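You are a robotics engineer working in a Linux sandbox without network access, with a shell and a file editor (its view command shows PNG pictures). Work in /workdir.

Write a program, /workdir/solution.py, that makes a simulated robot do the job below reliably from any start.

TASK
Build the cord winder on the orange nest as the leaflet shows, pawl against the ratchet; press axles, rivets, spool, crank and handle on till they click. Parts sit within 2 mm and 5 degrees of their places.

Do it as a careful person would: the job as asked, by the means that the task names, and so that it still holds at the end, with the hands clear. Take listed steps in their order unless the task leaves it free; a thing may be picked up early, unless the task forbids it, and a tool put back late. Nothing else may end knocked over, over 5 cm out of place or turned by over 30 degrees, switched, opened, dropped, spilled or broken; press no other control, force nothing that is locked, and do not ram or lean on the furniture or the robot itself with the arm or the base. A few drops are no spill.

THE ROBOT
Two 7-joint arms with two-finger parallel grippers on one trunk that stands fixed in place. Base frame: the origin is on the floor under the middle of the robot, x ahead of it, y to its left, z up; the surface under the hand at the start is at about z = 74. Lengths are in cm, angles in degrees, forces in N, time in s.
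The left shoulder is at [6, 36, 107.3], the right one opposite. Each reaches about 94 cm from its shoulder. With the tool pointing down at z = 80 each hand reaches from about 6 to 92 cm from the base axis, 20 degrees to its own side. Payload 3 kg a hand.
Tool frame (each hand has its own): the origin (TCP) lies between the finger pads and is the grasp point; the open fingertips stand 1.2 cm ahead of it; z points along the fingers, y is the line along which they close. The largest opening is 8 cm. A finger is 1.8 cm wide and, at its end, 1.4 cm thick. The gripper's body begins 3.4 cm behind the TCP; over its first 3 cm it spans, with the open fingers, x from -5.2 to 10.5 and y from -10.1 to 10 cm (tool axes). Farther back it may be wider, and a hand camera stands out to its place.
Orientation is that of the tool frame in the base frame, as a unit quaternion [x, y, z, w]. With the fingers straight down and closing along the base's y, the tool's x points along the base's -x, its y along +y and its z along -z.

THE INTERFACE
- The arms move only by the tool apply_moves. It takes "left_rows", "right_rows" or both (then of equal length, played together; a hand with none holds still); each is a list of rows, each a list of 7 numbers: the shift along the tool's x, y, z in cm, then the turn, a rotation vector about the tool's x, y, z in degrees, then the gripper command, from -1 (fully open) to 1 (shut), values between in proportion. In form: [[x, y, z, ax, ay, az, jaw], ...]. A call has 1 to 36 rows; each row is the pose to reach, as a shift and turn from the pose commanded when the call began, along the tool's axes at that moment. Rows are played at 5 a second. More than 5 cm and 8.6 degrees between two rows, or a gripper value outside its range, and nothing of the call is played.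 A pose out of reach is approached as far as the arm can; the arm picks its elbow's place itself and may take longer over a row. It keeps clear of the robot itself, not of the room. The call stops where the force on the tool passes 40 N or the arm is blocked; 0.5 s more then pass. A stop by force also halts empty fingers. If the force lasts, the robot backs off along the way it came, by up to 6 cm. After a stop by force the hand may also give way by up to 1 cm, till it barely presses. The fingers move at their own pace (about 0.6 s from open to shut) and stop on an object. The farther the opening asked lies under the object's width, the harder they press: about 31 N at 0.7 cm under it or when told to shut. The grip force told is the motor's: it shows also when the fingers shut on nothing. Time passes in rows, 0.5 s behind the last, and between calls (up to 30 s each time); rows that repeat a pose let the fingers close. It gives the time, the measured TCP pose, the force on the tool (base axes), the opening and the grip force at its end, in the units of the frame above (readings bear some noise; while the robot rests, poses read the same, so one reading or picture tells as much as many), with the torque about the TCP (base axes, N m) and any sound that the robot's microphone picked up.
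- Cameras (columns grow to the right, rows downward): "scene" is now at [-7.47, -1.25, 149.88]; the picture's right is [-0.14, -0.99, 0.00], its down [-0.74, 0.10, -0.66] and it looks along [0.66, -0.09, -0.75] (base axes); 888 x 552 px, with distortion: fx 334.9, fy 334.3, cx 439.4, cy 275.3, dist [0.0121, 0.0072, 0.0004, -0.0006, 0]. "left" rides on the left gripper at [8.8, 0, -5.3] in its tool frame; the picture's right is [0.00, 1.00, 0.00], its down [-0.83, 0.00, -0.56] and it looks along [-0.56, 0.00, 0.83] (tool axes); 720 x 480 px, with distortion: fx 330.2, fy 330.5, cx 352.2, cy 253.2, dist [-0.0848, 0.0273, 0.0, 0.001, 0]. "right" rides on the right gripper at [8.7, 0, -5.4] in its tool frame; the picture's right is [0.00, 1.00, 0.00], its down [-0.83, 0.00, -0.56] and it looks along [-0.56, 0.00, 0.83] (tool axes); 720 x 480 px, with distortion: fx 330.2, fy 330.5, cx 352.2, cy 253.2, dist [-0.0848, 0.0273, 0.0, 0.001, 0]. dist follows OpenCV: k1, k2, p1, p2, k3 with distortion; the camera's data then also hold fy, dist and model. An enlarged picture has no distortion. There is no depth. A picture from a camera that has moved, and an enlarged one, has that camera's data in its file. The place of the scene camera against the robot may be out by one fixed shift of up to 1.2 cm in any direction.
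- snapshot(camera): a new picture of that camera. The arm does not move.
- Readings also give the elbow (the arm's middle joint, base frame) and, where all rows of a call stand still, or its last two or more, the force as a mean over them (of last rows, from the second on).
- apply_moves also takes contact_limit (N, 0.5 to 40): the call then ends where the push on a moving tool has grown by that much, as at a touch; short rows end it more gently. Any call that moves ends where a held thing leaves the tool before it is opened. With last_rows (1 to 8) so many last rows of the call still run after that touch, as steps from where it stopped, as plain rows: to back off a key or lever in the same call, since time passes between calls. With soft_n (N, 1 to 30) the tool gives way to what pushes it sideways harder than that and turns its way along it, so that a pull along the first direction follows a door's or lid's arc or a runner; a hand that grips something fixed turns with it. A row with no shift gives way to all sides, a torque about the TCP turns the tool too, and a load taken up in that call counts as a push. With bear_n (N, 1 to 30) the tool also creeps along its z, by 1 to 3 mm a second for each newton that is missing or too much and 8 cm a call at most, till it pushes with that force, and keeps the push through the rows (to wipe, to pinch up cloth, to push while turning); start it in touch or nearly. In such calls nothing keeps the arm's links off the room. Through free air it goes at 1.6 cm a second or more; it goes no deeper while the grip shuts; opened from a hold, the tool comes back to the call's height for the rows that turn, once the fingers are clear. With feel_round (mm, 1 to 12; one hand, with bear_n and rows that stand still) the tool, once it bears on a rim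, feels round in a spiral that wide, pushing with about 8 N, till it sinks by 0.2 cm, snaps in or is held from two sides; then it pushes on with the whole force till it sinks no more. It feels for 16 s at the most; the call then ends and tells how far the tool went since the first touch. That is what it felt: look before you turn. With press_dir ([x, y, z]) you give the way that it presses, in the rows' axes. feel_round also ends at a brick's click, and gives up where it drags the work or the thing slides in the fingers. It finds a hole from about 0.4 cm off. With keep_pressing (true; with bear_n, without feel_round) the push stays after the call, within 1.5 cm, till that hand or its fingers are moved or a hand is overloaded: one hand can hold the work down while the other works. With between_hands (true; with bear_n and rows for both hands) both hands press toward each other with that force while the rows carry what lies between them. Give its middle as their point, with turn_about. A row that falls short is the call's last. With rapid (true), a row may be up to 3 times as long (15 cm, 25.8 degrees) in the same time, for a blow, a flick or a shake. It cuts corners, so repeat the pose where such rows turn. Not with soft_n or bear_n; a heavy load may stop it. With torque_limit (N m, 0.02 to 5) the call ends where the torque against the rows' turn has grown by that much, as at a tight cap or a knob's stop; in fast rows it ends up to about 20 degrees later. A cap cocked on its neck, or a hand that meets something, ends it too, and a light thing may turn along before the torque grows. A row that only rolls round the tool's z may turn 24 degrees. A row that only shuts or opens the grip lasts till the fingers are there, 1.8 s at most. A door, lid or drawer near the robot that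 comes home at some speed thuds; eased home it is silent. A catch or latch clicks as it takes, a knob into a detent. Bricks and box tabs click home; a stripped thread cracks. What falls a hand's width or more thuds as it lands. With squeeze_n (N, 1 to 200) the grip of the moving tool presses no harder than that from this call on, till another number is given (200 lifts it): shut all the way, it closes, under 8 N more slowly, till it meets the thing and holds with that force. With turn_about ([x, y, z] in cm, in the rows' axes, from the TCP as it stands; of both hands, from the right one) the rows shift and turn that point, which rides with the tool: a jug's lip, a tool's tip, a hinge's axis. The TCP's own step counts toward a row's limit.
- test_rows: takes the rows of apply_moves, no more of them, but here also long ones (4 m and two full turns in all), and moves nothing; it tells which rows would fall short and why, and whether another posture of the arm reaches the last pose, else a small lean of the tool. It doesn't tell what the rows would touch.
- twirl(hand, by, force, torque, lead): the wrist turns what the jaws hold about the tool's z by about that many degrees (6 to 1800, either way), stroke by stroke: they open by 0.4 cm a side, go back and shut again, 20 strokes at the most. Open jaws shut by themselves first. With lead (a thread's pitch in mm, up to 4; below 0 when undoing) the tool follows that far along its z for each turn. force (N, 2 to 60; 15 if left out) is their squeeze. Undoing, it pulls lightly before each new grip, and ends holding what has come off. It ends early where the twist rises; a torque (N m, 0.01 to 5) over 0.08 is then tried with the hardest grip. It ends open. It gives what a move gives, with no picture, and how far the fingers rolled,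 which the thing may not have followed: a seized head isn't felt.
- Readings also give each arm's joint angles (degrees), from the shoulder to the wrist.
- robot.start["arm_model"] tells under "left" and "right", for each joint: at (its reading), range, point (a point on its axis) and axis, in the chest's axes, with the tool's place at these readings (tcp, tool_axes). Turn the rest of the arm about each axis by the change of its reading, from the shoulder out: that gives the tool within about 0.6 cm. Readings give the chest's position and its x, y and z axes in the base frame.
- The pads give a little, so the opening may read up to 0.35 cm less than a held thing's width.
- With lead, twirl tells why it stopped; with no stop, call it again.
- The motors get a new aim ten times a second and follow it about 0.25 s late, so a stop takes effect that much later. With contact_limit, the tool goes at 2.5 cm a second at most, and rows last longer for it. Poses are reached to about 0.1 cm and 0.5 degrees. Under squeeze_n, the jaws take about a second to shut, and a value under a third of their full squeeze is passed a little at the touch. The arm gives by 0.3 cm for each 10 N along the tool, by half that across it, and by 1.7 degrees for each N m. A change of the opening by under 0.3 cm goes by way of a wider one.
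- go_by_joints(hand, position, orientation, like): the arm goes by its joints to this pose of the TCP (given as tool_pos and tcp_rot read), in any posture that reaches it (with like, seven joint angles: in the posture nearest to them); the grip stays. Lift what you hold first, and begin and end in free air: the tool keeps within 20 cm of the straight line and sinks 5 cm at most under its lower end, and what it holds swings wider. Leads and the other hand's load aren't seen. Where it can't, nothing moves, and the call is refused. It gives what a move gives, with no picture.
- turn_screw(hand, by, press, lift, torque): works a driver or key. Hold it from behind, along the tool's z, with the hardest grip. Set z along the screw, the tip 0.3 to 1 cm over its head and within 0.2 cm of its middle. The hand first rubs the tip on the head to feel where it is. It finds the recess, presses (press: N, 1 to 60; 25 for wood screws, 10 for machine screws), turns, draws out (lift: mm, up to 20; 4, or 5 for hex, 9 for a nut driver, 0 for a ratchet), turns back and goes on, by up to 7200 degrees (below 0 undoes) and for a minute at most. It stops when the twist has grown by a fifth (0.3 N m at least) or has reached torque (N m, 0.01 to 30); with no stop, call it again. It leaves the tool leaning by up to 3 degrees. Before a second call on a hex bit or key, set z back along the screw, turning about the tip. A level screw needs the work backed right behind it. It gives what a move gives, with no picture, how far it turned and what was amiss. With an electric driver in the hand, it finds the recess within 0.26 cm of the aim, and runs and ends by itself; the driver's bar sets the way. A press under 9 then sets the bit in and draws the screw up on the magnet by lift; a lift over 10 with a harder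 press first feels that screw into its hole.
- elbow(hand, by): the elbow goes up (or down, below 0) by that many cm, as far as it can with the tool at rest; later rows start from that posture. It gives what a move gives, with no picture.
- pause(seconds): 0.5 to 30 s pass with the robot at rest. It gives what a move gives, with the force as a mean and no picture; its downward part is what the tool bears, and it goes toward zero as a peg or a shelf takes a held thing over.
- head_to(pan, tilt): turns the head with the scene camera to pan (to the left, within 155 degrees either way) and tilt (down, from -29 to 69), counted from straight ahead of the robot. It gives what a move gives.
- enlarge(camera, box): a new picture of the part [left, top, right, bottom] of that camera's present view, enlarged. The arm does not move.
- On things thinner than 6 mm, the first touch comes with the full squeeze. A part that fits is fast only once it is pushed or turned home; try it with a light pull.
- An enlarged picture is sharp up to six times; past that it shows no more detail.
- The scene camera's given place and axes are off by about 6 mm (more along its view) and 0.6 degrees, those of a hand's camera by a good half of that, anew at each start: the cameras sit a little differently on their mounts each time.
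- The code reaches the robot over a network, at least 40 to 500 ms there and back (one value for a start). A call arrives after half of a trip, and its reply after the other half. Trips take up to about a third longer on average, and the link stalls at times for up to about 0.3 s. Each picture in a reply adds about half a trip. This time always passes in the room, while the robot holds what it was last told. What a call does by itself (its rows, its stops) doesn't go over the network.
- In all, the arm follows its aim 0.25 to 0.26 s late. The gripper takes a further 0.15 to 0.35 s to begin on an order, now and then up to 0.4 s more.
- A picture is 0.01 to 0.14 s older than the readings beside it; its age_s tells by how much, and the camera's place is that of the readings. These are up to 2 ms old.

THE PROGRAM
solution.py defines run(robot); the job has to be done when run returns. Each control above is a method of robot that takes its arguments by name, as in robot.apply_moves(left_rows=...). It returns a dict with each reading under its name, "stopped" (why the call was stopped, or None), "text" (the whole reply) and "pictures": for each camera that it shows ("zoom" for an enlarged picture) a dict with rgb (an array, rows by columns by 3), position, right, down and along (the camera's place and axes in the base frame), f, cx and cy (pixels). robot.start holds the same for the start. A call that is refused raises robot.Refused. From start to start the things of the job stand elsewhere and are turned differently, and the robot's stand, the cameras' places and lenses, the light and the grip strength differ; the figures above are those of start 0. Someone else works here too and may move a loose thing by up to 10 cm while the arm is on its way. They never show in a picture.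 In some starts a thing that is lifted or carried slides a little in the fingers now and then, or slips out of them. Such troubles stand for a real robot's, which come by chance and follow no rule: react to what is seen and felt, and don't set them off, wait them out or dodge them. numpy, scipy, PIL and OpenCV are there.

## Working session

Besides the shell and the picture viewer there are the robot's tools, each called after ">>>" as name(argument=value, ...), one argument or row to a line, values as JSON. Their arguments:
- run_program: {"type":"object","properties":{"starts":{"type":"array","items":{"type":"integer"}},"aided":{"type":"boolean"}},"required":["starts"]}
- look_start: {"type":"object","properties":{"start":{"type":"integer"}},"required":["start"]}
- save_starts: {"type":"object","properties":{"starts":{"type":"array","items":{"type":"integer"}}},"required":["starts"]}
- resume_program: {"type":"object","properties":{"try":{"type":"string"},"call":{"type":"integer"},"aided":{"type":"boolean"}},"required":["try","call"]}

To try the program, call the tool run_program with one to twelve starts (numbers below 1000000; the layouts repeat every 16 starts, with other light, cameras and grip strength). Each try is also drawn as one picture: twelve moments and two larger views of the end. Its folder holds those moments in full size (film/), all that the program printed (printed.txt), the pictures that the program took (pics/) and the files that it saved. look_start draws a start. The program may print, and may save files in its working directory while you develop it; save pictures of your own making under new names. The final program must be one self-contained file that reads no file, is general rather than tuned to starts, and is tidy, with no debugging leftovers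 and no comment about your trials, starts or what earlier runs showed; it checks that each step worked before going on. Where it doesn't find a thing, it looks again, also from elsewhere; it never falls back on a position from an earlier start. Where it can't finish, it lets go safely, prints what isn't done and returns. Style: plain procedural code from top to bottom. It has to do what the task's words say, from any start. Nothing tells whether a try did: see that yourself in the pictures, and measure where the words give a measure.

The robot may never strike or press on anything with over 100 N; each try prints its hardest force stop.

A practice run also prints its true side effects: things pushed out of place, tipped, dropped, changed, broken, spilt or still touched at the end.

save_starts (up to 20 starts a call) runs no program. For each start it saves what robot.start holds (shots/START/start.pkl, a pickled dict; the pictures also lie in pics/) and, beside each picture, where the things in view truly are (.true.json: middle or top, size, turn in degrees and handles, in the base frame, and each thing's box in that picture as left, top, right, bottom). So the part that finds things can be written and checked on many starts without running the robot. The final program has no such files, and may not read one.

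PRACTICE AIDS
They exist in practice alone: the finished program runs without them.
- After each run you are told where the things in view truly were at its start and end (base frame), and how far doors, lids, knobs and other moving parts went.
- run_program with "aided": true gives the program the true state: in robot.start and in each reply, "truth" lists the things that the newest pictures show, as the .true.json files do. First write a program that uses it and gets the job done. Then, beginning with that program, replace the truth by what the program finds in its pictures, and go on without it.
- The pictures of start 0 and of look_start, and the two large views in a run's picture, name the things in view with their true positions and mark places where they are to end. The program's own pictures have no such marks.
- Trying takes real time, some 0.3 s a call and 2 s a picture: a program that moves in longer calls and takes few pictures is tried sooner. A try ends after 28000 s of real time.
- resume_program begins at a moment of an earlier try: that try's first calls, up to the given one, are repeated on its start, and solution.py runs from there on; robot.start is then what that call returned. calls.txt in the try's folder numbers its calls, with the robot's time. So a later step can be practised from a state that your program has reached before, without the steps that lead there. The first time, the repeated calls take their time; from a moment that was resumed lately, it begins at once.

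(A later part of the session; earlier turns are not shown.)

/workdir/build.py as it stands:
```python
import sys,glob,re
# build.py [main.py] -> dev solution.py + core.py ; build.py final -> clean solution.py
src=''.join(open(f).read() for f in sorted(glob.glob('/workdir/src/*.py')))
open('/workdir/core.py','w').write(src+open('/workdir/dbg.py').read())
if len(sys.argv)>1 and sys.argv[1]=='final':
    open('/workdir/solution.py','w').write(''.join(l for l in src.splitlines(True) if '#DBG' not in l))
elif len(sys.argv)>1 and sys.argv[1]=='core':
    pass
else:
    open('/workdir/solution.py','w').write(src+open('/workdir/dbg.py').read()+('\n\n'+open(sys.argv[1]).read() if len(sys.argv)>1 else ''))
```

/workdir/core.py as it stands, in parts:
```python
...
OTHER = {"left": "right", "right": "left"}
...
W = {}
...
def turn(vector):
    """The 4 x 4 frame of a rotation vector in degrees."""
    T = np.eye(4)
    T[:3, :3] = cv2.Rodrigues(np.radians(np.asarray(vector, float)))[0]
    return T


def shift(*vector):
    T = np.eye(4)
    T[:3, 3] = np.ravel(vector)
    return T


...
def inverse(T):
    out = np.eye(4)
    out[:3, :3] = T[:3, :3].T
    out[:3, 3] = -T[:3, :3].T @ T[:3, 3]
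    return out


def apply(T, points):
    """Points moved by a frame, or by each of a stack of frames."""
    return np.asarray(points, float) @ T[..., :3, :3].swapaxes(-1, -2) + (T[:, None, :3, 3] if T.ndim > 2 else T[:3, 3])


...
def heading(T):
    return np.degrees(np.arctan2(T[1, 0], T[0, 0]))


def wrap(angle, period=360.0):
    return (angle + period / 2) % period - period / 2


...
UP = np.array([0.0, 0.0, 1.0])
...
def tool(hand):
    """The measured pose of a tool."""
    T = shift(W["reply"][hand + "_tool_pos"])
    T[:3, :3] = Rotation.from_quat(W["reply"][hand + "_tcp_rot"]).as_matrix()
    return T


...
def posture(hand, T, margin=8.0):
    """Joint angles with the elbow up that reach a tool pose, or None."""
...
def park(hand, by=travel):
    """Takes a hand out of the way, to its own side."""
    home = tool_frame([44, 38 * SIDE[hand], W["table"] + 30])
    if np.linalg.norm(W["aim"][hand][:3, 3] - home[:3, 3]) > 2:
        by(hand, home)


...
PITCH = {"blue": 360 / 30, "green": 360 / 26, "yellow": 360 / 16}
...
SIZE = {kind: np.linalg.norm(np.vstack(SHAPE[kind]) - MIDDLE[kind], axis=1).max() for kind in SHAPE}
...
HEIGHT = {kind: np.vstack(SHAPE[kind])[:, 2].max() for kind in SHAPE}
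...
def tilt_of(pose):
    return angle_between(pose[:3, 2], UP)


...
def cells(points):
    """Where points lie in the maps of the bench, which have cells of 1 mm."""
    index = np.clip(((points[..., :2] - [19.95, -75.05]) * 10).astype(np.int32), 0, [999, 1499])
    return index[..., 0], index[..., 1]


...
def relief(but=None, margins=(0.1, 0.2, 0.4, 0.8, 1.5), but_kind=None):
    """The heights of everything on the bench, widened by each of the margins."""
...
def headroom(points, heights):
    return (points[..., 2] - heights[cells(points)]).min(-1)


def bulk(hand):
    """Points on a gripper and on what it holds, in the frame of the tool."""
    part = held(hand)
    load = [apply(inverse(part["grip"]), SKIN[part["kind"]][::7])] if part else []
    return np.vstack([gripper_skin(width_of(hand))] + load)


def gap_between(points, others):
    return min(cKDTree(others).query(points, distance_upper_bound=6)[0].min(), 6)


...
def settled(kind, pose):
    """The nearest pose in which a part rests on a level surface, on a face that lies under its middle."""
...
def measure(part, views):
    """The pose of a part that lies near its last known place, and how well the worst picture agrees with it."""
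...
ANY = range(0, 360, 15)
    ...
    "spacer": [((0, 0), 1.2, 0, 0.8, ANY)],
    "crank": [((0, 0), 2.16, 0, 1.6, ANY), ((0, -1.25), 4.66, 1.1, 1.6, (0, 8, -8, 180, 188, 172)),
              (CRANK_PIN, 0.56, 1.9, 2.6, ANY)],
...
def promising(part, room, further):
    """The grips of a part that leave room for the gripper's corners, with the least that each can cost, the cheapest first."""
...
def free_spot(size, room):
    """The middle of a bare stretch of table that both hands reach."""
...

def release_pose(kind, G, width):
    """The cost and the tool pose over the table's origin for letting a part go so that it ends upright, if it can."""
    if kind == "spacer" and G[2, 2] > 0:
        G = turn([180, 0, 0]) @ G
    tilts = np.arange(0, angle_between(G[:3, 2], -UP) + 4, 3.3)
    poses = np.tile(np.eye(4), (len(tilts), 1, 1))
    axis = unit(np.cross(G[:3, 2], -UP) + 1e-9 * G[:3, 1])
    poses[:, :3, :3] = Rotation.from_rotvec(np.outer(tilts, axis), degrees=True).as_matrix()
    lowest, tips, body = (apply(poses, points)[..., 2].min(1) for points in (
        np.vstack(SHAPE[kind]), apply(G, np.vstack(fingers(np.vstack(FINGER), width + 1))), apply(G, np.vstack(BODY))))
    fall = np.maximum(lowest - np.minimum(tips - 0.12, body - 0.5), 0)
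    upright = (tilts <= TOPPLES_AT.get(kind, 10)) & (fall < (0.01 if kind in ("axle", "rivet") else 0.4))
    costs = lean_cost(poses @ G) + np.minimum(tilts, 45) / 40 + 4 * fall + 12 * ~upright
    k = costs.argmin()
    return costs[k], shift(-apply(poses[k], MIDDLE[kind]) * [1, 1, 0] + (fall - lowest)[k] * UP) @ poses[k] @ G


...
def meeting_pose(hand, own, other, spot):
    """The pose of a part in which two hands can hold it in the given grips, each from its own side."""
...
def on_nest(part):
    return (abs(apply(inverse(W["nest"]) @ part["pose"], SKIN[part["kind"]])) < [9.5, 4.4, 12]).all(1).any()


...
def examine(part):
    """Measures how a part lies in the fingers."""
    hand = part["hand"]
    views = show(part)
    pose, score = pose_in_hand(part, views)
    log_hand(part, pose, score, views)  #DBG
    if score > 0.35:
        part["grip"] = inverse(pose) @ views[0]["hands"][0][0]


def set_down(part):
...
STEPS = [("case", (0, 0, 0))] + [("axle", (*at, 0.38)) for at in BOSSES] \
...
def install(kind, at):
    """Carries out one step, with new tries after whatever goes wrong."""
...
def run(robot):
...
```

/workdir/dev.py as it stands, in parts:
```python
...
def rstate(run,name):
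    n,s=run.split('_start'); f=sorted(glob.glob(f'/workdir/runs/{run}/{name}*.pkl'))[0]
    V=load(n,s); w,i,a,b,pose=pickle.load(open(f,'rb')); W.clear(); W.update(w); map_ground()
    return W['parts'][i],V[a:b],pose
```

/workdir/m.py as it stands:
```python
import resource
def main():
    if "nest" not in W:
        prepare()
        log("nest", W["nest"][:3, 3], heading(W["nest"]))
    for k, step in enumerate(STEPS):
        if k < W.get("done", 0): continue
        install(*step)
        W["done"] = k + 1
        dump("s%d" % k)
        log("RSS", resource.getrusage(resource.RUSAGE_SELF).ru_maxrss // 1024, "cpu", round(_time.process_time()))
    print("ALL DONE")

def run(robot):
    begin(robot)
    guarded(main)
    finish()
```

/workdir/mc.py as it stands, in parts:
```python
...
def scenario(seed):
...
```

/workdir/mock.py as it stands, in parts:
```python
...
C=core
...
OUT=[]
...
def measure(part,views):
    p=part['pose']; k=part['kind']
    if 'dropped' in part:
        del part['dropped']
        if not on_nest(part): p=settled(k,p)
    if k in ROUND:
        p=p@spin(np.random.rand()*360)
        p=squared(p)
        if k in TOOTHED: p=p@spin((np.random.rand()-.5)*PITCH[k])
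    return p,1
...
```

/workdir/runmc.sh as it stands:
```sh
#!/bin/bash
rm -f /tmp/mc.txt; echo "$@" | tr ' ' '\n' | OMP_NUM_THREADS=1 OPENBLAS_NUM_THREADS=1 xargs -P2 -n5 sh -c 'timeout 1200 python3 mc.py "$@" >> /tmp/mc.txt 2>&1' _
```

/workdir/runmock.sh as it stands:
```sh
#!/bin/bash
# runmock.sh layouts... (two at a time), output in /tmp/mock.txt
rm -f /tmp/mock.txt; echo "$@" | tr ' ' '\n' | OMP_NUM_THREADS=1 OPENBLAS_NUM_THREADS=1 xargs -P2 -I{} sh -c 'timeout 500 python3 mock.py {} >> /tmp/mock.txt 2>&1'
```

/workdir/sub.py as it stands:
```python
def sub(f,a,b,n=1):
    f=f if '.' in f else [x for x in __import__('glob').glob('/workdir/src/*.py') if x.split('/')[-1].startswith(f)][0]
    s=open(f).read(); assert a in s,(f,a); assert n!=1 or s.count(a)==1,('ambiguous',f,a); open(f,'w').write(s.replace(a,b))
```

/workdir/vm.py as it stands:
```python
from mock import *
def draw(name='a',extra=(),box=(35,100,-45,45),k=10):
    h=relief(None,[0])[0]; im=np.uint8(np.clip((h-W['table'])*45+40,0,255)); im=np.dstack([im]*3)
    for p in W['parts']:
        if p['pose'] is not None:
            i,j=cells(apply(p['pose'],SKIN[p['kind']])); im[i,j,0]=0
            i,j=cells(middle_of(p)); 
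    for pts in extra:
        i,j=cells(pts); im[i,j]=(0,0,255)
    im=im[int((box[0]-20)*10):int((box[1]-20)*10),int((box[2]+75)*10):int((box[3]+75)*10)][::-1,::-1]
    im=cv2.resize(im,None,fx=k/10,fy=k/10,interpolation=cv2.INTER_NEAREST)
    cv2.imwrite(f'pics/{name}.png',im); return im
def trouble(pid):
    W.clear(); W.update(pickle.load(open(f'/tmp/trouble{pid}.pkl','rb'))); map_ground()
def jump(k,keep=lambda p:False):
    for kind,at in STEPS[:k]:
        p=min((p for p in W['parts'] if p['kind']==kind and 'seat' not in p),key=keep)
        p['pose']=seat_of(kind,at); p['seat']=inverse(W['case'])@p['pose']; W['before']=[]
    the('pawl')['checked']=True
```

```bash
cd /workdir && cat > e.py <<'EOF'
from sub import sub
sub('50','''    if kind == "spacer" and G[2, 2] > 0:
        G = turn([180, 0, 0]) @ G
''','''    G = from_above(kind, G)
''')
sub('50','''def release_pose(kind, G, width):''','''def from_above(kind, G):
    """A grip on the spacer, whose ends are alike, taken as coming from above."""
    return shift(0, 0, HEIGHT[kind]) @ turn([180, 0, 0]) @ G if kind == "spacer" and G[2, 2] > 0 else G


def release_pose(kind, G, width):''')
sub('60','''        part["grip"] = inverse(pose) @ views[0]["hands"][0][0]
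''','''        part["grip"] = inverse(pose) @ views[0]["hands"][0][0]
    part["grip"] = from_above(part["kind"], part["grip"])
''')
sub('50','"crank": [((0, 0), 2.16, 0, 1.6, ANY),','"crank": [((0, 0), 2.16, 0, 1.6, (*ANY, 9, -9, 171, 189)),')
sub('mock.py','''        if not on_nest(part): p=settled(k,p)
''','''        for _ in range(6 * (not on_nest(part))): p=settled(k,p)
    if k=='spacer' and tilt_of(p)>90: p=p@shift(0,0,.8)@turn([180,0,0])
''')
EOF
python3 e.py; python3 build.py core; timeout 570 ./runmc.sh 26 35 39 40 41 $(seq 44 93); pkill xargs; pkill -f mc.py; sed 's/  */ /g; s/HANDOVER [a-z]*/HO/g' /tmp/mc.txt | cut -c1-150
```

```text
26 OK spacer L12 k9 tilt 180 at [13.5 -4.2 0.4] 9s spacer:r2.1
44 OK axle L10 k3 tilt 95 at [ 5.6 -7.7 -0.7] 45s rivet:l14.4/4 down13.2 axle:l3.9/6 HO 1.27
35 OK pawl L1 k7 tilt 89 at [18.8 -7.2 -0.6] 102s DRAG pawl 14.1 pawl:r14.7 HO inf down13.4 pawl:r14.6 HO inf down13.3 pawl:l14.6 HO inf down13.2 pawl
39 OK spacer L14 k10 tilt 180 at [-0.8 -4. 0.4] 5s spacer:r3.5/15
45 OK rivet L14 k12 tilt 89 at [12.1 -1. -0.6] 76s rivet:r14.9/15 HO inf down13.2 rivet:l3.9 HO 2.38
46 OK handle L7 k18 tilt 90 at [ 3.9 -10.8 -0.3] 12s handle:r2.9/21 down2.1 handle:r0.6
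47 OK rivet L1 k15 tilt 89 at [ 9. 5.9 -0.6] 50s DRAG rivet 4.3 rivet:r4.7/15 HO 2.65
40 OK rivet L8 k15 tilt 90 at [ 9.8 -9.6 -0.6] 83s rivet:l16.2 HO inf down13.4 rivet:l3.8 HO 2.34
48 OK pawl L1 k7 tilt 90 at [-16.6 -5.2 0.6] 18s pawl:r5.6/15 down2.0 pawl:r2.0/15
49 OK pawl L0 k7 tilt 89 at [-13.5 4. 0.6] 24s pawl:r4.3/15 down1.9 pawl:r2.0/15
41 OK handle L10 k18 tilt 90 at [ 3.8 8.3 -0.3] 33s handle:r3.0 HO 1.82
54 OK blue L3 k5 tilt 0 at [ 11.1 -13.8 -0.3] 9s blue:r0.9
50 OK crank L11 k16 tilt 0 at [-11.3 0.3 -0.1] 18s crank:l1.2 down0.0 crank:r1.2
51 OK handle L5 k18 tilt 90 at [-3. 6.2 -0.3] 25s handle:l5.0/21 HO 1.31
55 OK crank L14 k16 tilt 90 at [ 1.6 -12.5 -0.2] 35s crank:l14.2/6 HO inf down13.2 crank:r3.6/21 down2.1 crank:r1.2
56 OK rivet L5 k15 tilt 89 at [ 7.8 8.6 -0.6] 71s rivet:r16.6/15 HO inf down13.3 rivet:l4.6/15 HO 2.63
52 OK rivet L14 k13 tilt 89 at [-0.6 -5.5 -0.6] 99s DRAG rivet 12.0 rivet:r15.3/15 HO inf down13.2 rivet:l3.8 HO 2.34
57 FAIL rivet L0 k14 tilt 89 at [-0.7 7.6 -0.6] 58s crank:l6.2/21 down1.8 DRAG rivet 5.0 rivet:r3.9 HO 2.34 TROUBLE Trouble('the hand finds no free wa
53 OK axle L11 k1 tilt 95 at [11.2 6.2 -0.7] 48s rivet:r1.8/15 down0.2 axle:r14.3/6 HO inf down13.2 axle:l3.3/6 HO 1.02
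59 OK rivet L11 k12 tilt 136 at [-18.6 11. 0.8] 39s rivet:l3.8/9 HO 2.34
60 OK pawl L1 k7 tilt 180 at [-12.5 0.5 -0.4] 99s DRAG pawl 0.8 DRAG pawl 10.6 pawl:l7.0 HO 4.92 down0.1 pawl:r2.0/15
```

```bash
cd /workdir && grep "^57\|^35" /tmp/mc.txt | cut -c100-500; cat > t.py <<'EOF'
from mc import *
import cProfile,pstats
s,k,p,desc=scenario(40); print(desc)
cProfile.run('install(*STEPS[k])','/tmp/prof'); print(' '.join(OUT)); pstats.Stats('/tmp/prof').sort_stats('cumtime').print_stats(20)
EOF
OMP_NUM_THREADS=1 timeout 200 python3 t.py | sed 's/np.float64//g' | cut -c1-150 | grep -v "^$" | tail -17
```

```text
3.4 pawl:r14.6 HANDOVER pawl inf down13.3 pawl:l14.6 HANDOVER pawl inf down13.2 pawl:r4.1/15 down1.9 pawl:r2.0/15
9 HANDOVER rivet 2.34 TROUBLE Trouble('the hand finds no free way')  ['deliver', 'hand_over', 'go']
        6    0.000    0.000   69.489   11.581 /workdir/core.py:2219(advance)
        2    0.000    0.000   52.157   26.079 /workdir/core.py:2195(take_up)
        2    0.029    0.015   42.583   21.291 /workdir/core.py:1620(plan_handover)
      537    0.009    0.000   27.685    0.052 /workdir/mock.py:78(second_grip)
      537   13.548    0.025   27.651    0.051 /workdir/core.py:1607(second_grip)
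        4    0.406    0.102   21.068    5.267 /workdir/core.py:1595(taking_grips)
     4481    0.866    0.000   17.500    0.004 /workdir/core.py:1423(room_cost)
     3163    0.062    0.000   17.336    0.005 /workdir/core.py:1467(seat_costs)
    83815   16.568    0.000   16.752    0.000 /workdir/core.py:55(apply)
        3    0.000    0.000   14.165    4.722 /workdir/core.py:2206(deliver)
    27458    3.385    0.000   12.624    0.000 /workdir/core.py:822(headroom)
        2    0.011    0.006   11.259    5.629 /workdir/core.py:1843(hand_over)
    30213    4.915    0.000    9.188    0.000 /workdir/core.py:790(cells)
        7    1.679    0.240    7.695    1.099 /workdir/core.py:1480(promising)
        2    0.001    0.000    6.245    3.123 /workdir/core.py:1497(plan_direct)
```

```bash
cd /workdir && cat > e.py <<'EOF'
from sub import sub
sub('50','''"firm": main and length > 0.3,
''','''"firm": main and length > 0.3 and depth in DEPTHS and lean % 15 == 0,
''')
sub('50','''(0.3, 0.75, 0.95) if SIZE[kind] > 2.2 else (0.15, 0.3, 0.45, 0.6, 0.75, 0.85, 0.95)''','''DEPTHS + (0.15, 0.45, 0.6, 0.85) * (SIZE[kind] < 2.2)''')
sub('50','''TURN_STEP =''','''DEPTHS = (0.3, 0.75, 0.95)
TURN_STEP =''')
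sub('50','''        cost = cost + 0.3 + 0.3 * np.cos(np.radians(ANY) + 2.4 * part["lifts"])
''','''        beyond = apply(T @ inverse(G), np.outer(np.arange(3, 12), UP))
        cost = cost + 2 * (room[1.5][cells(beyond)] > spot[2] + 0.3).mean(1) + 0.2 * np.cos(np.radians(ANY) + 2.4 * part["lifts"])
''')
EOF
python3 e.py; python3 build.py core; cat > t.py <<'EOF'
from mc import *
s,k,p,desc=scenario(57); print(desc)
_go=C.go
def go(hand,T,room=None):
    try: _go(hand,T,room)
    except Trouble:
        room=relief(); here=W['aim'][hand]; print(hand,here.round(1),T.round(1),posture(hand,here,3),posture(hand,T,3))
        print('head',headroom(apply(T,bulk(hand)),room[1.5]),headroom(apply(here,bulk(hand)),room[1.5]),'gap',gap_between(apply(T,bulk(hand)),apply(tool(OTHER[hand]),bulk(OTHER[hand]))))
        raise
C.go=go
try: install(*STEPS[k])
except SystemExit: pass
print(' '.join(OUT))
EOF
OMP_NUM_THREADS=1 timeout 300 python3 t.py | sed 's/np.float64//g' | cut -c1-250
```

```text
rivet L0 k14 tilt 89 at [-0.7  7.6 -0.6]
TROUBLE TypeError("can't multiply sequence by non-int of type 'numpy.bool'") Traceback (most recent call last):
  File "/workdir/core.py", line 2279, in install
    if advance(kind, at):
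       ~~~~~~~^^^^^^^^^^
  File "/workdir/core.py", line 2255, in advance
    take_up(part, seat if part["kind"] == kind else None)
    ~~~~~~~^^^^^^^^^^^^^^^^^^^^^^^^^^^^^^^^^^^^^^^^^^^^^^
  File "/workdir/core.py", line 2200, in take_up
    plan = seat is not None and (plan_direct(part, seat, room) or plan_shifting(part, room, 6) or plan_handover(part, seat, room))
                                 ~~~~~~~~~~~^^^^^^^^^^^^^^^^^^
  File "/workdir/core.py", line 1501, in plan_direct
    for least, grip in promising(part, room, lambda grip: 1.5 * lean_cost(grip["G"][0]) if grip["firm"] else np.inf):
                       ~~~~~~~~~^^^^^^^^^^^^^^^^^^^^^^^^^^^^^^^^^^^^^^^^^^^^^^^^^^^^^^^^^^^^^^^^^^^^^^^^^^^^^^^^^^^^
  File "/workdir/core.py", line 1483, in promising
    grips = grips_of(part["kind"])
  File "/workdir/core.py", line 1381, in grips_of
    grips, depths = [], DEPTHS + (0.15, 0.45, 0.6, 0.85) * (SIZE[kind] < 2.2)
                                 ~~~~~~~~~~~~~~~~~~~~~~~~^~~~~~~~~~~~~~~~~~~~
TypeError: can't multiply sequence by non-int of type 'numpy.bool'
 ['take_up', 'plan_direct', 'promising', 'grips_of']
```

```bash
cd /workdir && sed -i 's/\* (SIZE\[kind\] < 2.2)/* int(SIZE[kind] < 2.2)/' src/50_grips.py && python3 build.py core; time OMP_NUM_THREADS=1 timeout 300 python3 t.py | sed 's/np.float64//g' | cut -c1-250
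```

```text
rivet L0 k14 tilt 89 at [-0.7  7.6 -0.6]
right [[ -0.   -1.    0.   40.7]
 [ -1.    0.    0.  -11.4]
 [ -0.    0.   -1.   79.5]
 [  0.    0.    0.    1. ]] [[-0.2 -1.  -0.2 48.1]
 [-0.7  0.   0.7  4.1]
 [-0.7  0.3 -0.7 87.5]
 [ 0.   0.   0.   1. ]] [ 35.31   15.766  -0.006 150.375  -0.012  13.86  -54.677] [  29.247   22.209    6.919  124.599   75.111   42.216 -111.247]
head 5.494338480132242 4.0000007641546915 gap 0.14796373745689073
crank:l6.2/21 down1.8 DRAG rivet 5.0 rivet:r3.9 HANDOVER rivet 2.34 TROUBLE Trouble('the hand finds no free way')  ['deliver', 'hand_over', 'go', 'go']
real	0m36.289s
user	0m34.038s
sys	0m2.249s
```

```bash
cd /workdir && cat > e.py <<'EOF'
from sub import sub
sub('60','''    pose = meeting_pose(hand, part["grip"], G, free_spot(2, room))
''','''    pose = meeting_pose(hand, part["grip"], G, free_spot(2, room))
    park(taker, go)
''')
EOF
python3 e.py; python3 build.py core
cat > t4.py <<'EOF'
from dev import *
import sys
core.log=lambda *a:None
for f in sorted(glob.glob('runs/026_start3[079]/o*_near_*.pkl')):
    kind=f.split('_')[-1][:-4]
    if kind not in sys.argv[1:]: continue
    run,name=f.split('/')[1:]
    part,views,old=rstate(run,name[:4]+'_near')
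    pose,score=measure(part,views); d=inverse(old)@pose
    print(run,kind,round(score,2),np.round(d[:3,3],2),round(wrap(heading(d),PITCH.get(kind,360)),1),round(tilt_of(pose)))
EOF
timeout 100 python3 t4.py blue yellow green; ./runmock.sh 13 15; cat /tmp/mock.txt
```

```text
026_start30 blue 0.86 [ 0.01 -0.01  0.  ] 0.1 0
026_start30 blue 0.77 [ 0.01 -0.    0.  ] 0.0 0
026_start30 yellow 0.85 [-0.02 -0.01  0.  ] -0.3 0
026_start30 green 0.71 [0.05 0.09 0.  ] -0.9 0
026_start37 blue 0.76 [ 0. -0.  0.] 0.0 0
026_start37 yellow 0.84 [0. 0. 0.] 0.0 0
026_start37 green 0.7 [0.01 0.05 0.  ] 0.3 0
026_start39 yellow 0.86 [-0.  0.  0.] 0.1 0
026_start39 green 0.73 [-0.04  0.01  0.  ] -0.3 0
026_start39 blue 0.79 [ 0.01 -0.01  0.  ] 0.0 0
026_start39 yellow 0.86 [-0.01 -0.    0.  ] 0.0 0
15 120s 876 case:l1.2 down0.1 case:l1.1 | axle:l0.5 | axle:l0.4 | axle:l0.5 | axle:l1.0/15 | blue:r1.0 | yellow:r0.9 | pawl:l2.1/15 | green:r1.2 | spacer:l16.4 HANDOVER spacer inf down13.0 spacer:l3.0/21 down1.6 spacer:l2.1 | spacer:l2.2 | DRAG cover 2.0 cover:r2.5/15 | rivet:l1.5 | rivet:r1.5 | rivet:l1.5 | rivet:l1.5 | crank:r1.2 | spool:r0.5 | handle:l0.6 |
13 136s 985 green:r1.6/15 down0.2 spool:l0.6 down0.1 case:l2.4/30 down0.6 case:r1.2 | axle:r0.7 | axle:r1.1/15 | axle:l0.6 | axle:l0.6 | blue:l1.0 | yellow:r1.0 | pawl:r2.1/15 | green:r1.2 | spacer:l2.2 | spacer:l15.3 HANDOVER spacer inf down13.2 spacer:r3.0/21 down1.6 spacer:r2.2 | DRAG cover 4.0 cover:r1.7/15 | rivet:l2.4 | rivet:r2.4/15 | rivet:r1.6 | rivet:l1.7 | crank:r1.3 | spool:r0.5 | handle:l0.7 |
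```

```bash
cd /workdir && python3 build.py m.py && python3 -c "import ast;ast.parse(open('solution.py').read())"
```

```text
(no output)
```

>>> run_program(
  starts=[32,33,36,41,45,47],
  aided=true,
)

```text
start 32: the program ran to its end; ended at 3126 s after 1709 calls; force stops 0; side effects: none; picture: runs/027_start32/film.png
truly, at the start (base frame, cm): white gear case middle [75.5, 9.6, 75.7], turned -104.0 degrees; clear gear cover middle [75.2, -14.7, 75.3], turned 114.0 degrees; blue drive gear middle [61.5, -4.6, 77.0], turned -58.0 degrees; green idler gear middle [63.2, -24.5, 75.8], turned 115.0 degrees; yellow ratchet gear middle [56.6, -36.9, 76.4], turned -129.0 degrees; long black pawl middle [65.0, 23.7, 75.9], turned -92.0 degrees; brass spacer middle [49.9, 11.7, 74.4], turned -148.0 degrees; brass spacer middle [57.9, 4.8, 75.6], turned -85.0 degrees; steel axle middle [52.2, 7.3, 75.7], turned -171.0 degrees; steel axle middle [77.0, 22.5, 75.7], turned 107.0 degrees; steel axle middle [73.2, 27.4, 75.7], turned -6.0 degrees; steel axle middle [50.8, -5.2, 75.7], turned -164.0 degrees; black push rivet middle [68.2, 28.8, 74.9], turned 39.0 degrees; black push rivet middle [45.3, 19.4, 74.9], turned -146.0 degrees; black push rivet middle [57.1, -14.4, 74.9], turned 73.0 degrees; black push rivet middle [45.6, 27.7, 74.9], turned 61.0 degrees
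truly, at the end (base frame, cm): white gear case middle [59.0, -3.4, 76.9], turned -90.0 degrees; clear gear cover middle [59.0, -3.4, 77.6], turned -90.0 degrees; blue drive gear middle [59.0, 1.0, 78.2], turned -21.0 degrees; green idler gear middle [59.0, -2.2, 77.0], turned -173.0 degrees; yellow ratchet gear middle [59.1, -5.2, 78.2], turned -90.0 degrees; long black pawl middle [59.1, -7.6, 77.0], turned -88.0 degrees; brass spacer middle [58.2, -8.0, 78.1], turned 134.0 degrees; brass spacer middle [59.1, -2.2, 78.1], turned -51.0 degrees; steel axle middle [59.0, 1.0, 77.3], turned 164.0 degrees; steel axle middle [59.0, -5.2, 77.3], turned 91.0 degrees; steel axle middle [58.2, -8.0, 77.3], turned -47.0 degrees; steel axle middle [59.0, -2.2, 77.3], turned -148.0 degrees; black push rivet middle [57.1, -10.4, 78.9], turned 161.0 degrees; black push rivet middle [60.9, -10.4, 78.9], turned -162.0 degrees; black push rivet middle [60.9, 3.6, 78.9], turned 105.0 degrees; black push rivet middle [57.1, 3.6, 78.9], turned 76.0 degrees
ALL DONE

start 33: the program ran to its end; ended at 5467 s after 3471 calls; force stops 9, the hardest at 40 N; side effects: none; picture: runs/027_start33/film.png
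truly, at the start (base frame, cm): white gear case middle [75.0, 9.9, 75.7], turned -86.0 degrees; clear gear cover middle [77.7, -8.1, 75.3], turned 90.0 degrees; blue drive gear middle [47.7, 5.0, 75.8], turned -37.0 degrees; green idler gear middle [60.8, -2.0, 75.8], turned 148.0 degrees; yellow ratchet gear middle [63.7, -20.6, 77.0], turned -158.0 degrees; long black pawl middle [61.0, 24.0, 75.9], turned -151.0 degrees; brass spacer middle [67.4, 18.6, 75.6], turned -145.0 degrees; brass spacer middle [57.0, 5.0, 75.6], turned 134.0 degrees; steel axle middle [67.3, 10.5, 75.7], turned 162.0 degrees; steel axle middle [77.5, 24.9, 75.7], turned 161.0 degrees; steel axle middle [66.4, -10.2, 75.7], turned -86.0 degrees; steel axle middle [71.2, 36.6, 75.7], turned 49.0 degrees; black push rivet middle [79.4, 30.4, 74.9], turned -12.0 degrees; black push rivet middle [62.4, -9.5, 74.9], turned 75.0 degrees; black push rivet middle [66.7, 7.2, 74.9], turned 75.0 degrees; black push rivet middle [45.4, 14.2, 74.9], turned -169.0 degrees
truly, at the end (base frame, cm): white gear case middle [58.9, 1.5, 76.9], turned -89.0 degrees; clear gear cover middle [58.8, 1.5, 77.6], turned -89.0 degrees; blue drive gear middle [58.7, 5.9, 78.2], turned -29.0 degrees; green idler gear middle [58.8, 2.7, 77.0], turned 152.0 degrees; yellow ratchet gear middle [59.0, -0.3, 78.2], turned -94.0 degrees; long black pawl middle [59.0, -2.7, 77.0], turned -91.0 degrees; brass spacer middle [58.2, -3.1, 78.1], turned -177.0 degrees; brass spacer middle [58.8, 2.7, 78.1], turned 142.0 degrees; steel axle middle [58.8, 5.9, 77.3], turned 149.0 degrees; steel axle middle [58.9, -0.3, 77.3], turned 131.0 degrees; steel axle middle [58.9, 2.7, 77.3], turned -14.0 degrees; steel axle middle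 [58.2, -3.1, 77.3], turned 12.0 degrees; black push rivet middle [57.2, -5.6, 78.9], turned -99.0 degrees; black push rivet middle [61.0, -5.5, 78.9], turned 47.0 degrees; black push rivet middle [60.6, 8.5, 78.8], turned -149.0 degrees; black push rivet middle [56.8, 8.4, 78.9], turned -138.0 degrees
Traceback (most recent call last):
  File "solution.py", line 2410, in guarded
    f()
    ~^^
  File "solution.py", line 2423, in main
    install(*step)
    ~~~~~~~^^^^^^^
  File "solution.py", line 2287, in install
    raise Trouble(next((str(trouble) for trouble in troubles[::-1] if trouble), f"the {kind} is lost or does not go in"))
<run_path>.Trouble: the crank slipped out of the fingers

start 36: the program ran to its end; ended at 2443 s after 1643 calls; force stops 0; side effects: none; picture: runs/027_start36/film.png
truly, at the start (base frame, cm): white gear case middle [86.9, 5.6, 75.7], turned 78.0 degrees; clear gear cover middle [85.9, -17.6, 75.3], turned -88.0 degrees; blue drive gear middle [60.3, -35.6, 76.4], turned -70.0 degrees; green idler gear middle [57.8, -9.2, 74.6], turned 165.0 degrees; yellow ratchet gear middle [62.8, -18.2, 76.5], turned 16.0 degrees; long black pawl middle [71.5, 25.4, 74.7], turned 167.0 degrees; brass spacer middle [69.9, 14.6, 75.6], turned -23.0 degrees; brass spacer middle [74.0, 14.9, 75.6], turned -134.0 degrees; steel axle middle [84.4, 27.8, 75.7], turned -120.0 degrees; steel axle middle [67.0, 25.4, 74.4], turned -179.0 degrees; steel axle middle [83.0, -5.9, 75.7], turned -142.0 degrees; steel axle middle [86.4, 22.0, 75.7], turned -74.0 degrees; black push rivet middle [82.9, 22.1, 74.9], turned 13.0 degrees; black push rivet middle [58.9, 9.7, 74.9], turned -129.0 degrees; black push rivet middle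 [50.3, 8.7, 74.9], turned -72.0 degrees; black push rivet middle [51.0, -10.1, 74.9], turned -171.0 degrees
truly, at the end (base frame, cm): white gear case middle [69.0, -8.5, 76.9], turned -90.0 degrees; clear gear cover middle [69.0, -8.6, 77.6], turned -90.0 degrees; blue drive gear middle [68.9, -4.1, 78.2], turned -66.0 degrees; green idler gear middle [69.0, -7.3, 77.0], turned -147.0 degrees; yellow ratchet gear middle [69.0, -10.4, 78.2], turned 91.0 degrees; long black pawl middle [69.0, -12.7, 77.0], turned -90.0 degrees; brass spacer middle [69.0, -7.4, 78.1], turned 20.0 degrees; brass spacer middle [68.1, -13.1, 78.1], turned -164.0 degrees; steel axle middle [68.2, -13.1, 77.3], turned 135.0 degrees; steel axle middle [69.0, -7.3, 77.3], turned -45.0 degrees; steel axle middle [69.0, -4.1, 77.3], turned -70.0 degrees; steel axle middle [69.0, -10.3, 77.3], turned -118.0 degrees; black push rivet middle [67.1, -15.5, 78.9], turned -179.0 degrees; black push rivet middle [70.9, -1.5, 78.9], turned -142.0 degrees; black push rivet middle [67.1, -1.5, 78.9], turned -42.0 degrees; black push rivet middle [70.9, -15.5, 78.9], turned 173.0 degrees
ALL DONE

start 41: the program ran to its end; ended at 3006 s after 1961 calls; force stops 0; side effects: none; picture: runs/027_start41/film.png
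truly, at the start (base frame, cm): white gear case middle [81.0, 1.5, 75.7], turned -90.0 degrees; clear gear cover middle [80.2, -16.2, 75.3], turned -88.0 degrees; blue drive gear middle [68.2, -22.4, 77.0], turned -88.0 degrees; green idler gear middle [53.1, -23.2, 74.6], turned -80.0 degrees; yellow ratchet gear middle [64.9, -4.0, 77.0], turned 78.0 degrees; long black pawl middle [67.9, 13.1, 75.9], turned 170.0 degrees; brass spacer middle [69.9, -10.2, 74.4], turned -130.0 degrees; brass spacer middle [73.9, -5.2, 74.4], turned -148.0 degrees; steel axle middle [77.3, 14.8, 75.7], turned 91.0 degrees; steel axle middle [43.0, 6.7, 75.7], turned 41.0 degrees; steel axle middle [67.4, 3.2, 74.4], turned 0.0 degrees; steel axle middle [73.8, -8.5, 75.7], turned 128.0 degrees; black push rivet middle [55.7, 27.3, 74.9], turned 152.0 degrees; black push rivet middle [52.1, 12.4, 74.9], turned 113.0 degrees; black push rivet middle [61.0, 2.2, 74.9], turned -166.0 degrees; black push rivet middle [79.8, 18.1, 74.9], turned -100.0 degrees
truly, at the end (base frame, cm): white gear case middle [63.9, -1.5, 77.5], turned 130.0 degrees; clear gear cover middle [64.1, -1.3, 78.2], turned 131.0 degrees; blue drive gear middle [67.1, -4.6, 78.8], turned 156.0 degrees; green idler gear middle [64.7, -2.4, 77.7], turned -173.0 degrees; yellow ratchet gear middle [63.0, 0.2, 78.8], turned -53.0 degrees; long black pawl middle [61.1, 1.8, 77.7], turned 124.0 degrees; brass spacer middle [64.9, -2.2, 78.7], turned -149.0 degrees; brass spacer middle [61.7, 2.7, 78.5], turned -1.0 degrees; steel axle middle [62.8, 0.0, 77.9], turned -92.0 degrees; steel axle middle [64.8, -2.3, 77.9], turned -112.0 degrees; steel axle middle [61.6, 2.6, 77.7], turned 10.0 degrees; steel axle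 middle [66.9, -4.7, 77.9], turned 20.0 degrees; black push rivet middle [61.1, 5.3, 79.0], turned -122.0 degrees; black push rivet middle [67.4, -7.7, 79.9], turned -37.0 degrees; black push rivet middle [58.3, 2.9, 79.9], turned 43.0 degrees; black push rivet middle [70.2, -5.3, 79.0], turned 133.0 degrees
aceback (most recent call last):
  File "solution.py", line 2410, in guarded
    f()
    ~^^
  File "solution.py", line 2423, in main
    install(*step)
    ~~~~~~~^^^^^^^
  File "solution.py", line 2287, in install
    raise Trouble(next((str(trouble) for trouble in troubles[::-1] if trouble), f"the {kind} is lost or does not go in"))
<run_path>.Trouble: the spool cannot be gripped where it lies

start 45: the program ran to its end; ended at 1681 s after 1182 calls; force stops 0; side effects: none; picture: runs/027_start45/film.png
truly, at the start (base frame, cm): white gear case middle [84.9, 15.7, 75.7], turned 78.0 degrees; clear gear cover middle [87.5, -13.9, 75.3], turned -86.0 degrees; blue drive gear middle [59.5, -1.9, 75.8], turned 1.0 degrees; green idler gear middle [67.9, -8.3, 75.8], turned 20.0 degrees; yellow ratchet gear middle [76.1, -41.6, 75.8], turned 65.0 degrees; long black pawl middle [50.8, 12.8, 74.7], turned -38.0 degrees; brass spacer middle [74.3, 23.6, 75.6], turned 164.0 degrees; brass spacer middle [73.0, 28.5, 74.6], turned 0.0 degrees; steel axle middle [60.9, 18.7, 75.7], turned 48.0 degrees; steel axle middle [76.4, -7.5, 75.7], turned 101.0 degrees; steel axle middle [80.5, -4.7, 75.7], turned 149.0 degrees; steel axle middle [67.0, 31.7, 75.7], turned -130.0 degrees; black push rivet middle [80.6, -8.1, 74.9], turned -54.0 degrees; black push rivet middle [55.5, 32.5, 74.9], turned 80.0 degrees; black push rivet middle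 [58.8, -16.4, 74.9], turned 123.0 degrees; black push rivet middle [70.5, 9.1, 74.9], turned 97.0 degrees
truly, at the end (base frame, cm): white gear case middle [56.9, 7.5, 76.0], turned -90.0 degrees; clear gear cover middle [87.5, -13.9, 75.3], turned -86.0 degrees; blue drive gear middle [59.5, -1.9, 75.8], turned 1.0 degrees; green idler gear middle [51.5, 0.3, 74.6], turned 126.0 degrees; yellow ratchet gear middle [76.1, -41.6, 75.8], turned 65.0 degrees; long black pawl middle [50.8, 12.8, 74.7], turned -38.0 degrees; brass spacer middle [74.3, 23.6, 75.6], turned 164.0 degrees; brass spacer middle [73.0, 28.5, 74.6], turned 0.0 degrees; steel axle middle [60.9, 18.7, 75.7], turned 48.0 degrees; steel axle middle [76.4, -7.5, 75.7], turned 101.0 degrees; steel axle middle [80.5, -4.7, 75.7], turned 149.0 degrees; steel axle middle [67.0, 31.7, 75.7], turned -130.0 degrees; black push rivet middle [80.6, -8.1, 74.9], turned -54.0 degrees; black push rivet middle [55.5, 32.5, 74.9], turned 80.0 degrees; black push rivet middle [58.8, -16.4, 74.9], turned 123.0 degrees; black push rivet middle [70.5, 9.1, 74.9], turned 97.0 degrees
Traceback (most recent call last):
  File "solution.py", line 2410, in guarded
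    f()
    ~^^
  File "solution.py", line 2423, in main
    install(*step)
    ~~~~~~~^^^^^^^
  File "solution.py", line 2287, in install
    raise Trouble(next((str(trouble) for trouble in troubles[::-1] if trouble), f"the {kind} is lost or does not go in"))
<run_path>.Trouble: the case is lost or does not go in

start 47: the program ran to its end; ended at 2859 s after 1633 calls; force stops 0; side effects: none; picture: runs/027_start47/film.png
truly, at the start (base frame, cm): white gear case middle [74.1, 15.8, 75.7], turned 87.0 degrees; clear gear cover middle [76.0, -8.5, 75.3], turned -90.0 degrees; blue drive gear middle [72.0, -32.6, 75.8], turned -180.0 degrees; green idler gear middle [73.2, -25.8, 74.6], turned 65.0 degrees; yellow ratchet gear middle [59.2, -17.6, 77.0], turned 87.0 degrees; long black pawl middle [62.7, 22.6, 75.9], turned 56.0 degrees; brass spacer middle [53.6, 10.5, 74.6], turned 90.0 degrees; brass spacer middle [74.7, 34.2, 74.4], turned -35.0 degrees; steel axle middle [85.3, 25.6, 75.7], turned 53.0 degrees; steel axle middle [49.2, 8.0, 75.7], turned 110.0 degrees; steel axle middle [58.0, 13.8, 75.7], turned 105.0 degrees; steel axle middle [73.6, 30.6, 75.7], turned 46.0 degrees; black push rivet middle [44.0, 34.9, 74.9], turned -57.0 degrees; black push rivet middle [45.7, 8.9, 74.9], turned 179.0 degrees; black push rivet middle [41.9, 13.4, 74.9], turned -178.0 degrees; black push rivet middle [41.5, -10.4, 74.9], turned 5.0 degrees
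truly, at the end (base frame, cm): white gear case middle [59.0, 1.5, 76.9], turned -90.0 degrees; clear gear cover middle [59.1, 1.5, 77.6], turned -90.0 degrees; blue drive gear middle [59.0, 5.8, 78.2], turned -178.0 degrees; green idler gear middle [59.1, 2.7, 77.1], turned 132.0 degrees; yellow ratchet gear middle [59.1, -0.3, 78.2], turned 89.0 degrees; long black pawl middle [59.1, -2.7, 77.0], turned -89.0 degrees; brass spacer middle [59.1, 2.7, 78.1], turned -176.0 degrees; brass spacer middle [58.3, -3.1, 78.1], turned -83.0 degrees; steel axle middle [58.2, -3.1, 77.3], turned -21.0 degrees; steel axle middle [59.0, 2.7, 77.3], turned 95.0 degrees; steel axle middle [59.0, 5.9, 77.3], turned 91.0 degrees; steel axle middle [59.0, -0.3, 77.3], turned 16.0 degrees; black push rivet middle [57.1, -5.5, 78.9], turned -57.0 degrees; black push rivet middle [61.0, 8.5, 78.9], turned 165.0 degrees; black push rivet middle [57.2, 8.5, 78.9], turned -148.0 degrees; black push rivet middle [60.9, -5.5, 78.9], turned 19.0 degrees
ALL DONE
```

```bash
cd /workdir && ls && cat lg.sh && wc -l src/*
```

```text
__pycache__
build.py
cal_test.py
cal_test2.py
cal_test3.py
core.py
dbg.py
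dev.py
e.py
ev_close.py
ev_hand.py
ev_survey.py
lg.sh
lib0.py
m.py
m_survey.py
mc.py
mock.py
mont.py
pics
runmc.sh
runmock.sh
runs
shots
show_truth.py
solution.py
src
src_bak6
src_bak8
src_bak9
start0
sub.py
t.py
t2.py
t3.py
t4.py
vm.py
#!/bin/bash
# lg.sh run [pattern-to-exclude]
grep -v "play\|travel\|merits\|swung\|seating\|still there\|ends \|bores${2:+\\|$2}" runs/$1/log.txt | cut -c7-190 | sed 's/  */ /g'
   382 src/10_base.py
   140 src/15_shapes.py
   103 src/20_calib.py
   160 src/30_see.py
    93 src/33_room.py
   193 src/35_fit.py
   154 src/37_inspect.py
   116 src/40_survey.py
   314 src/50_grips.py
   305 src/60_handling.py
   356 src/70_assembly.py
  2316 total
```

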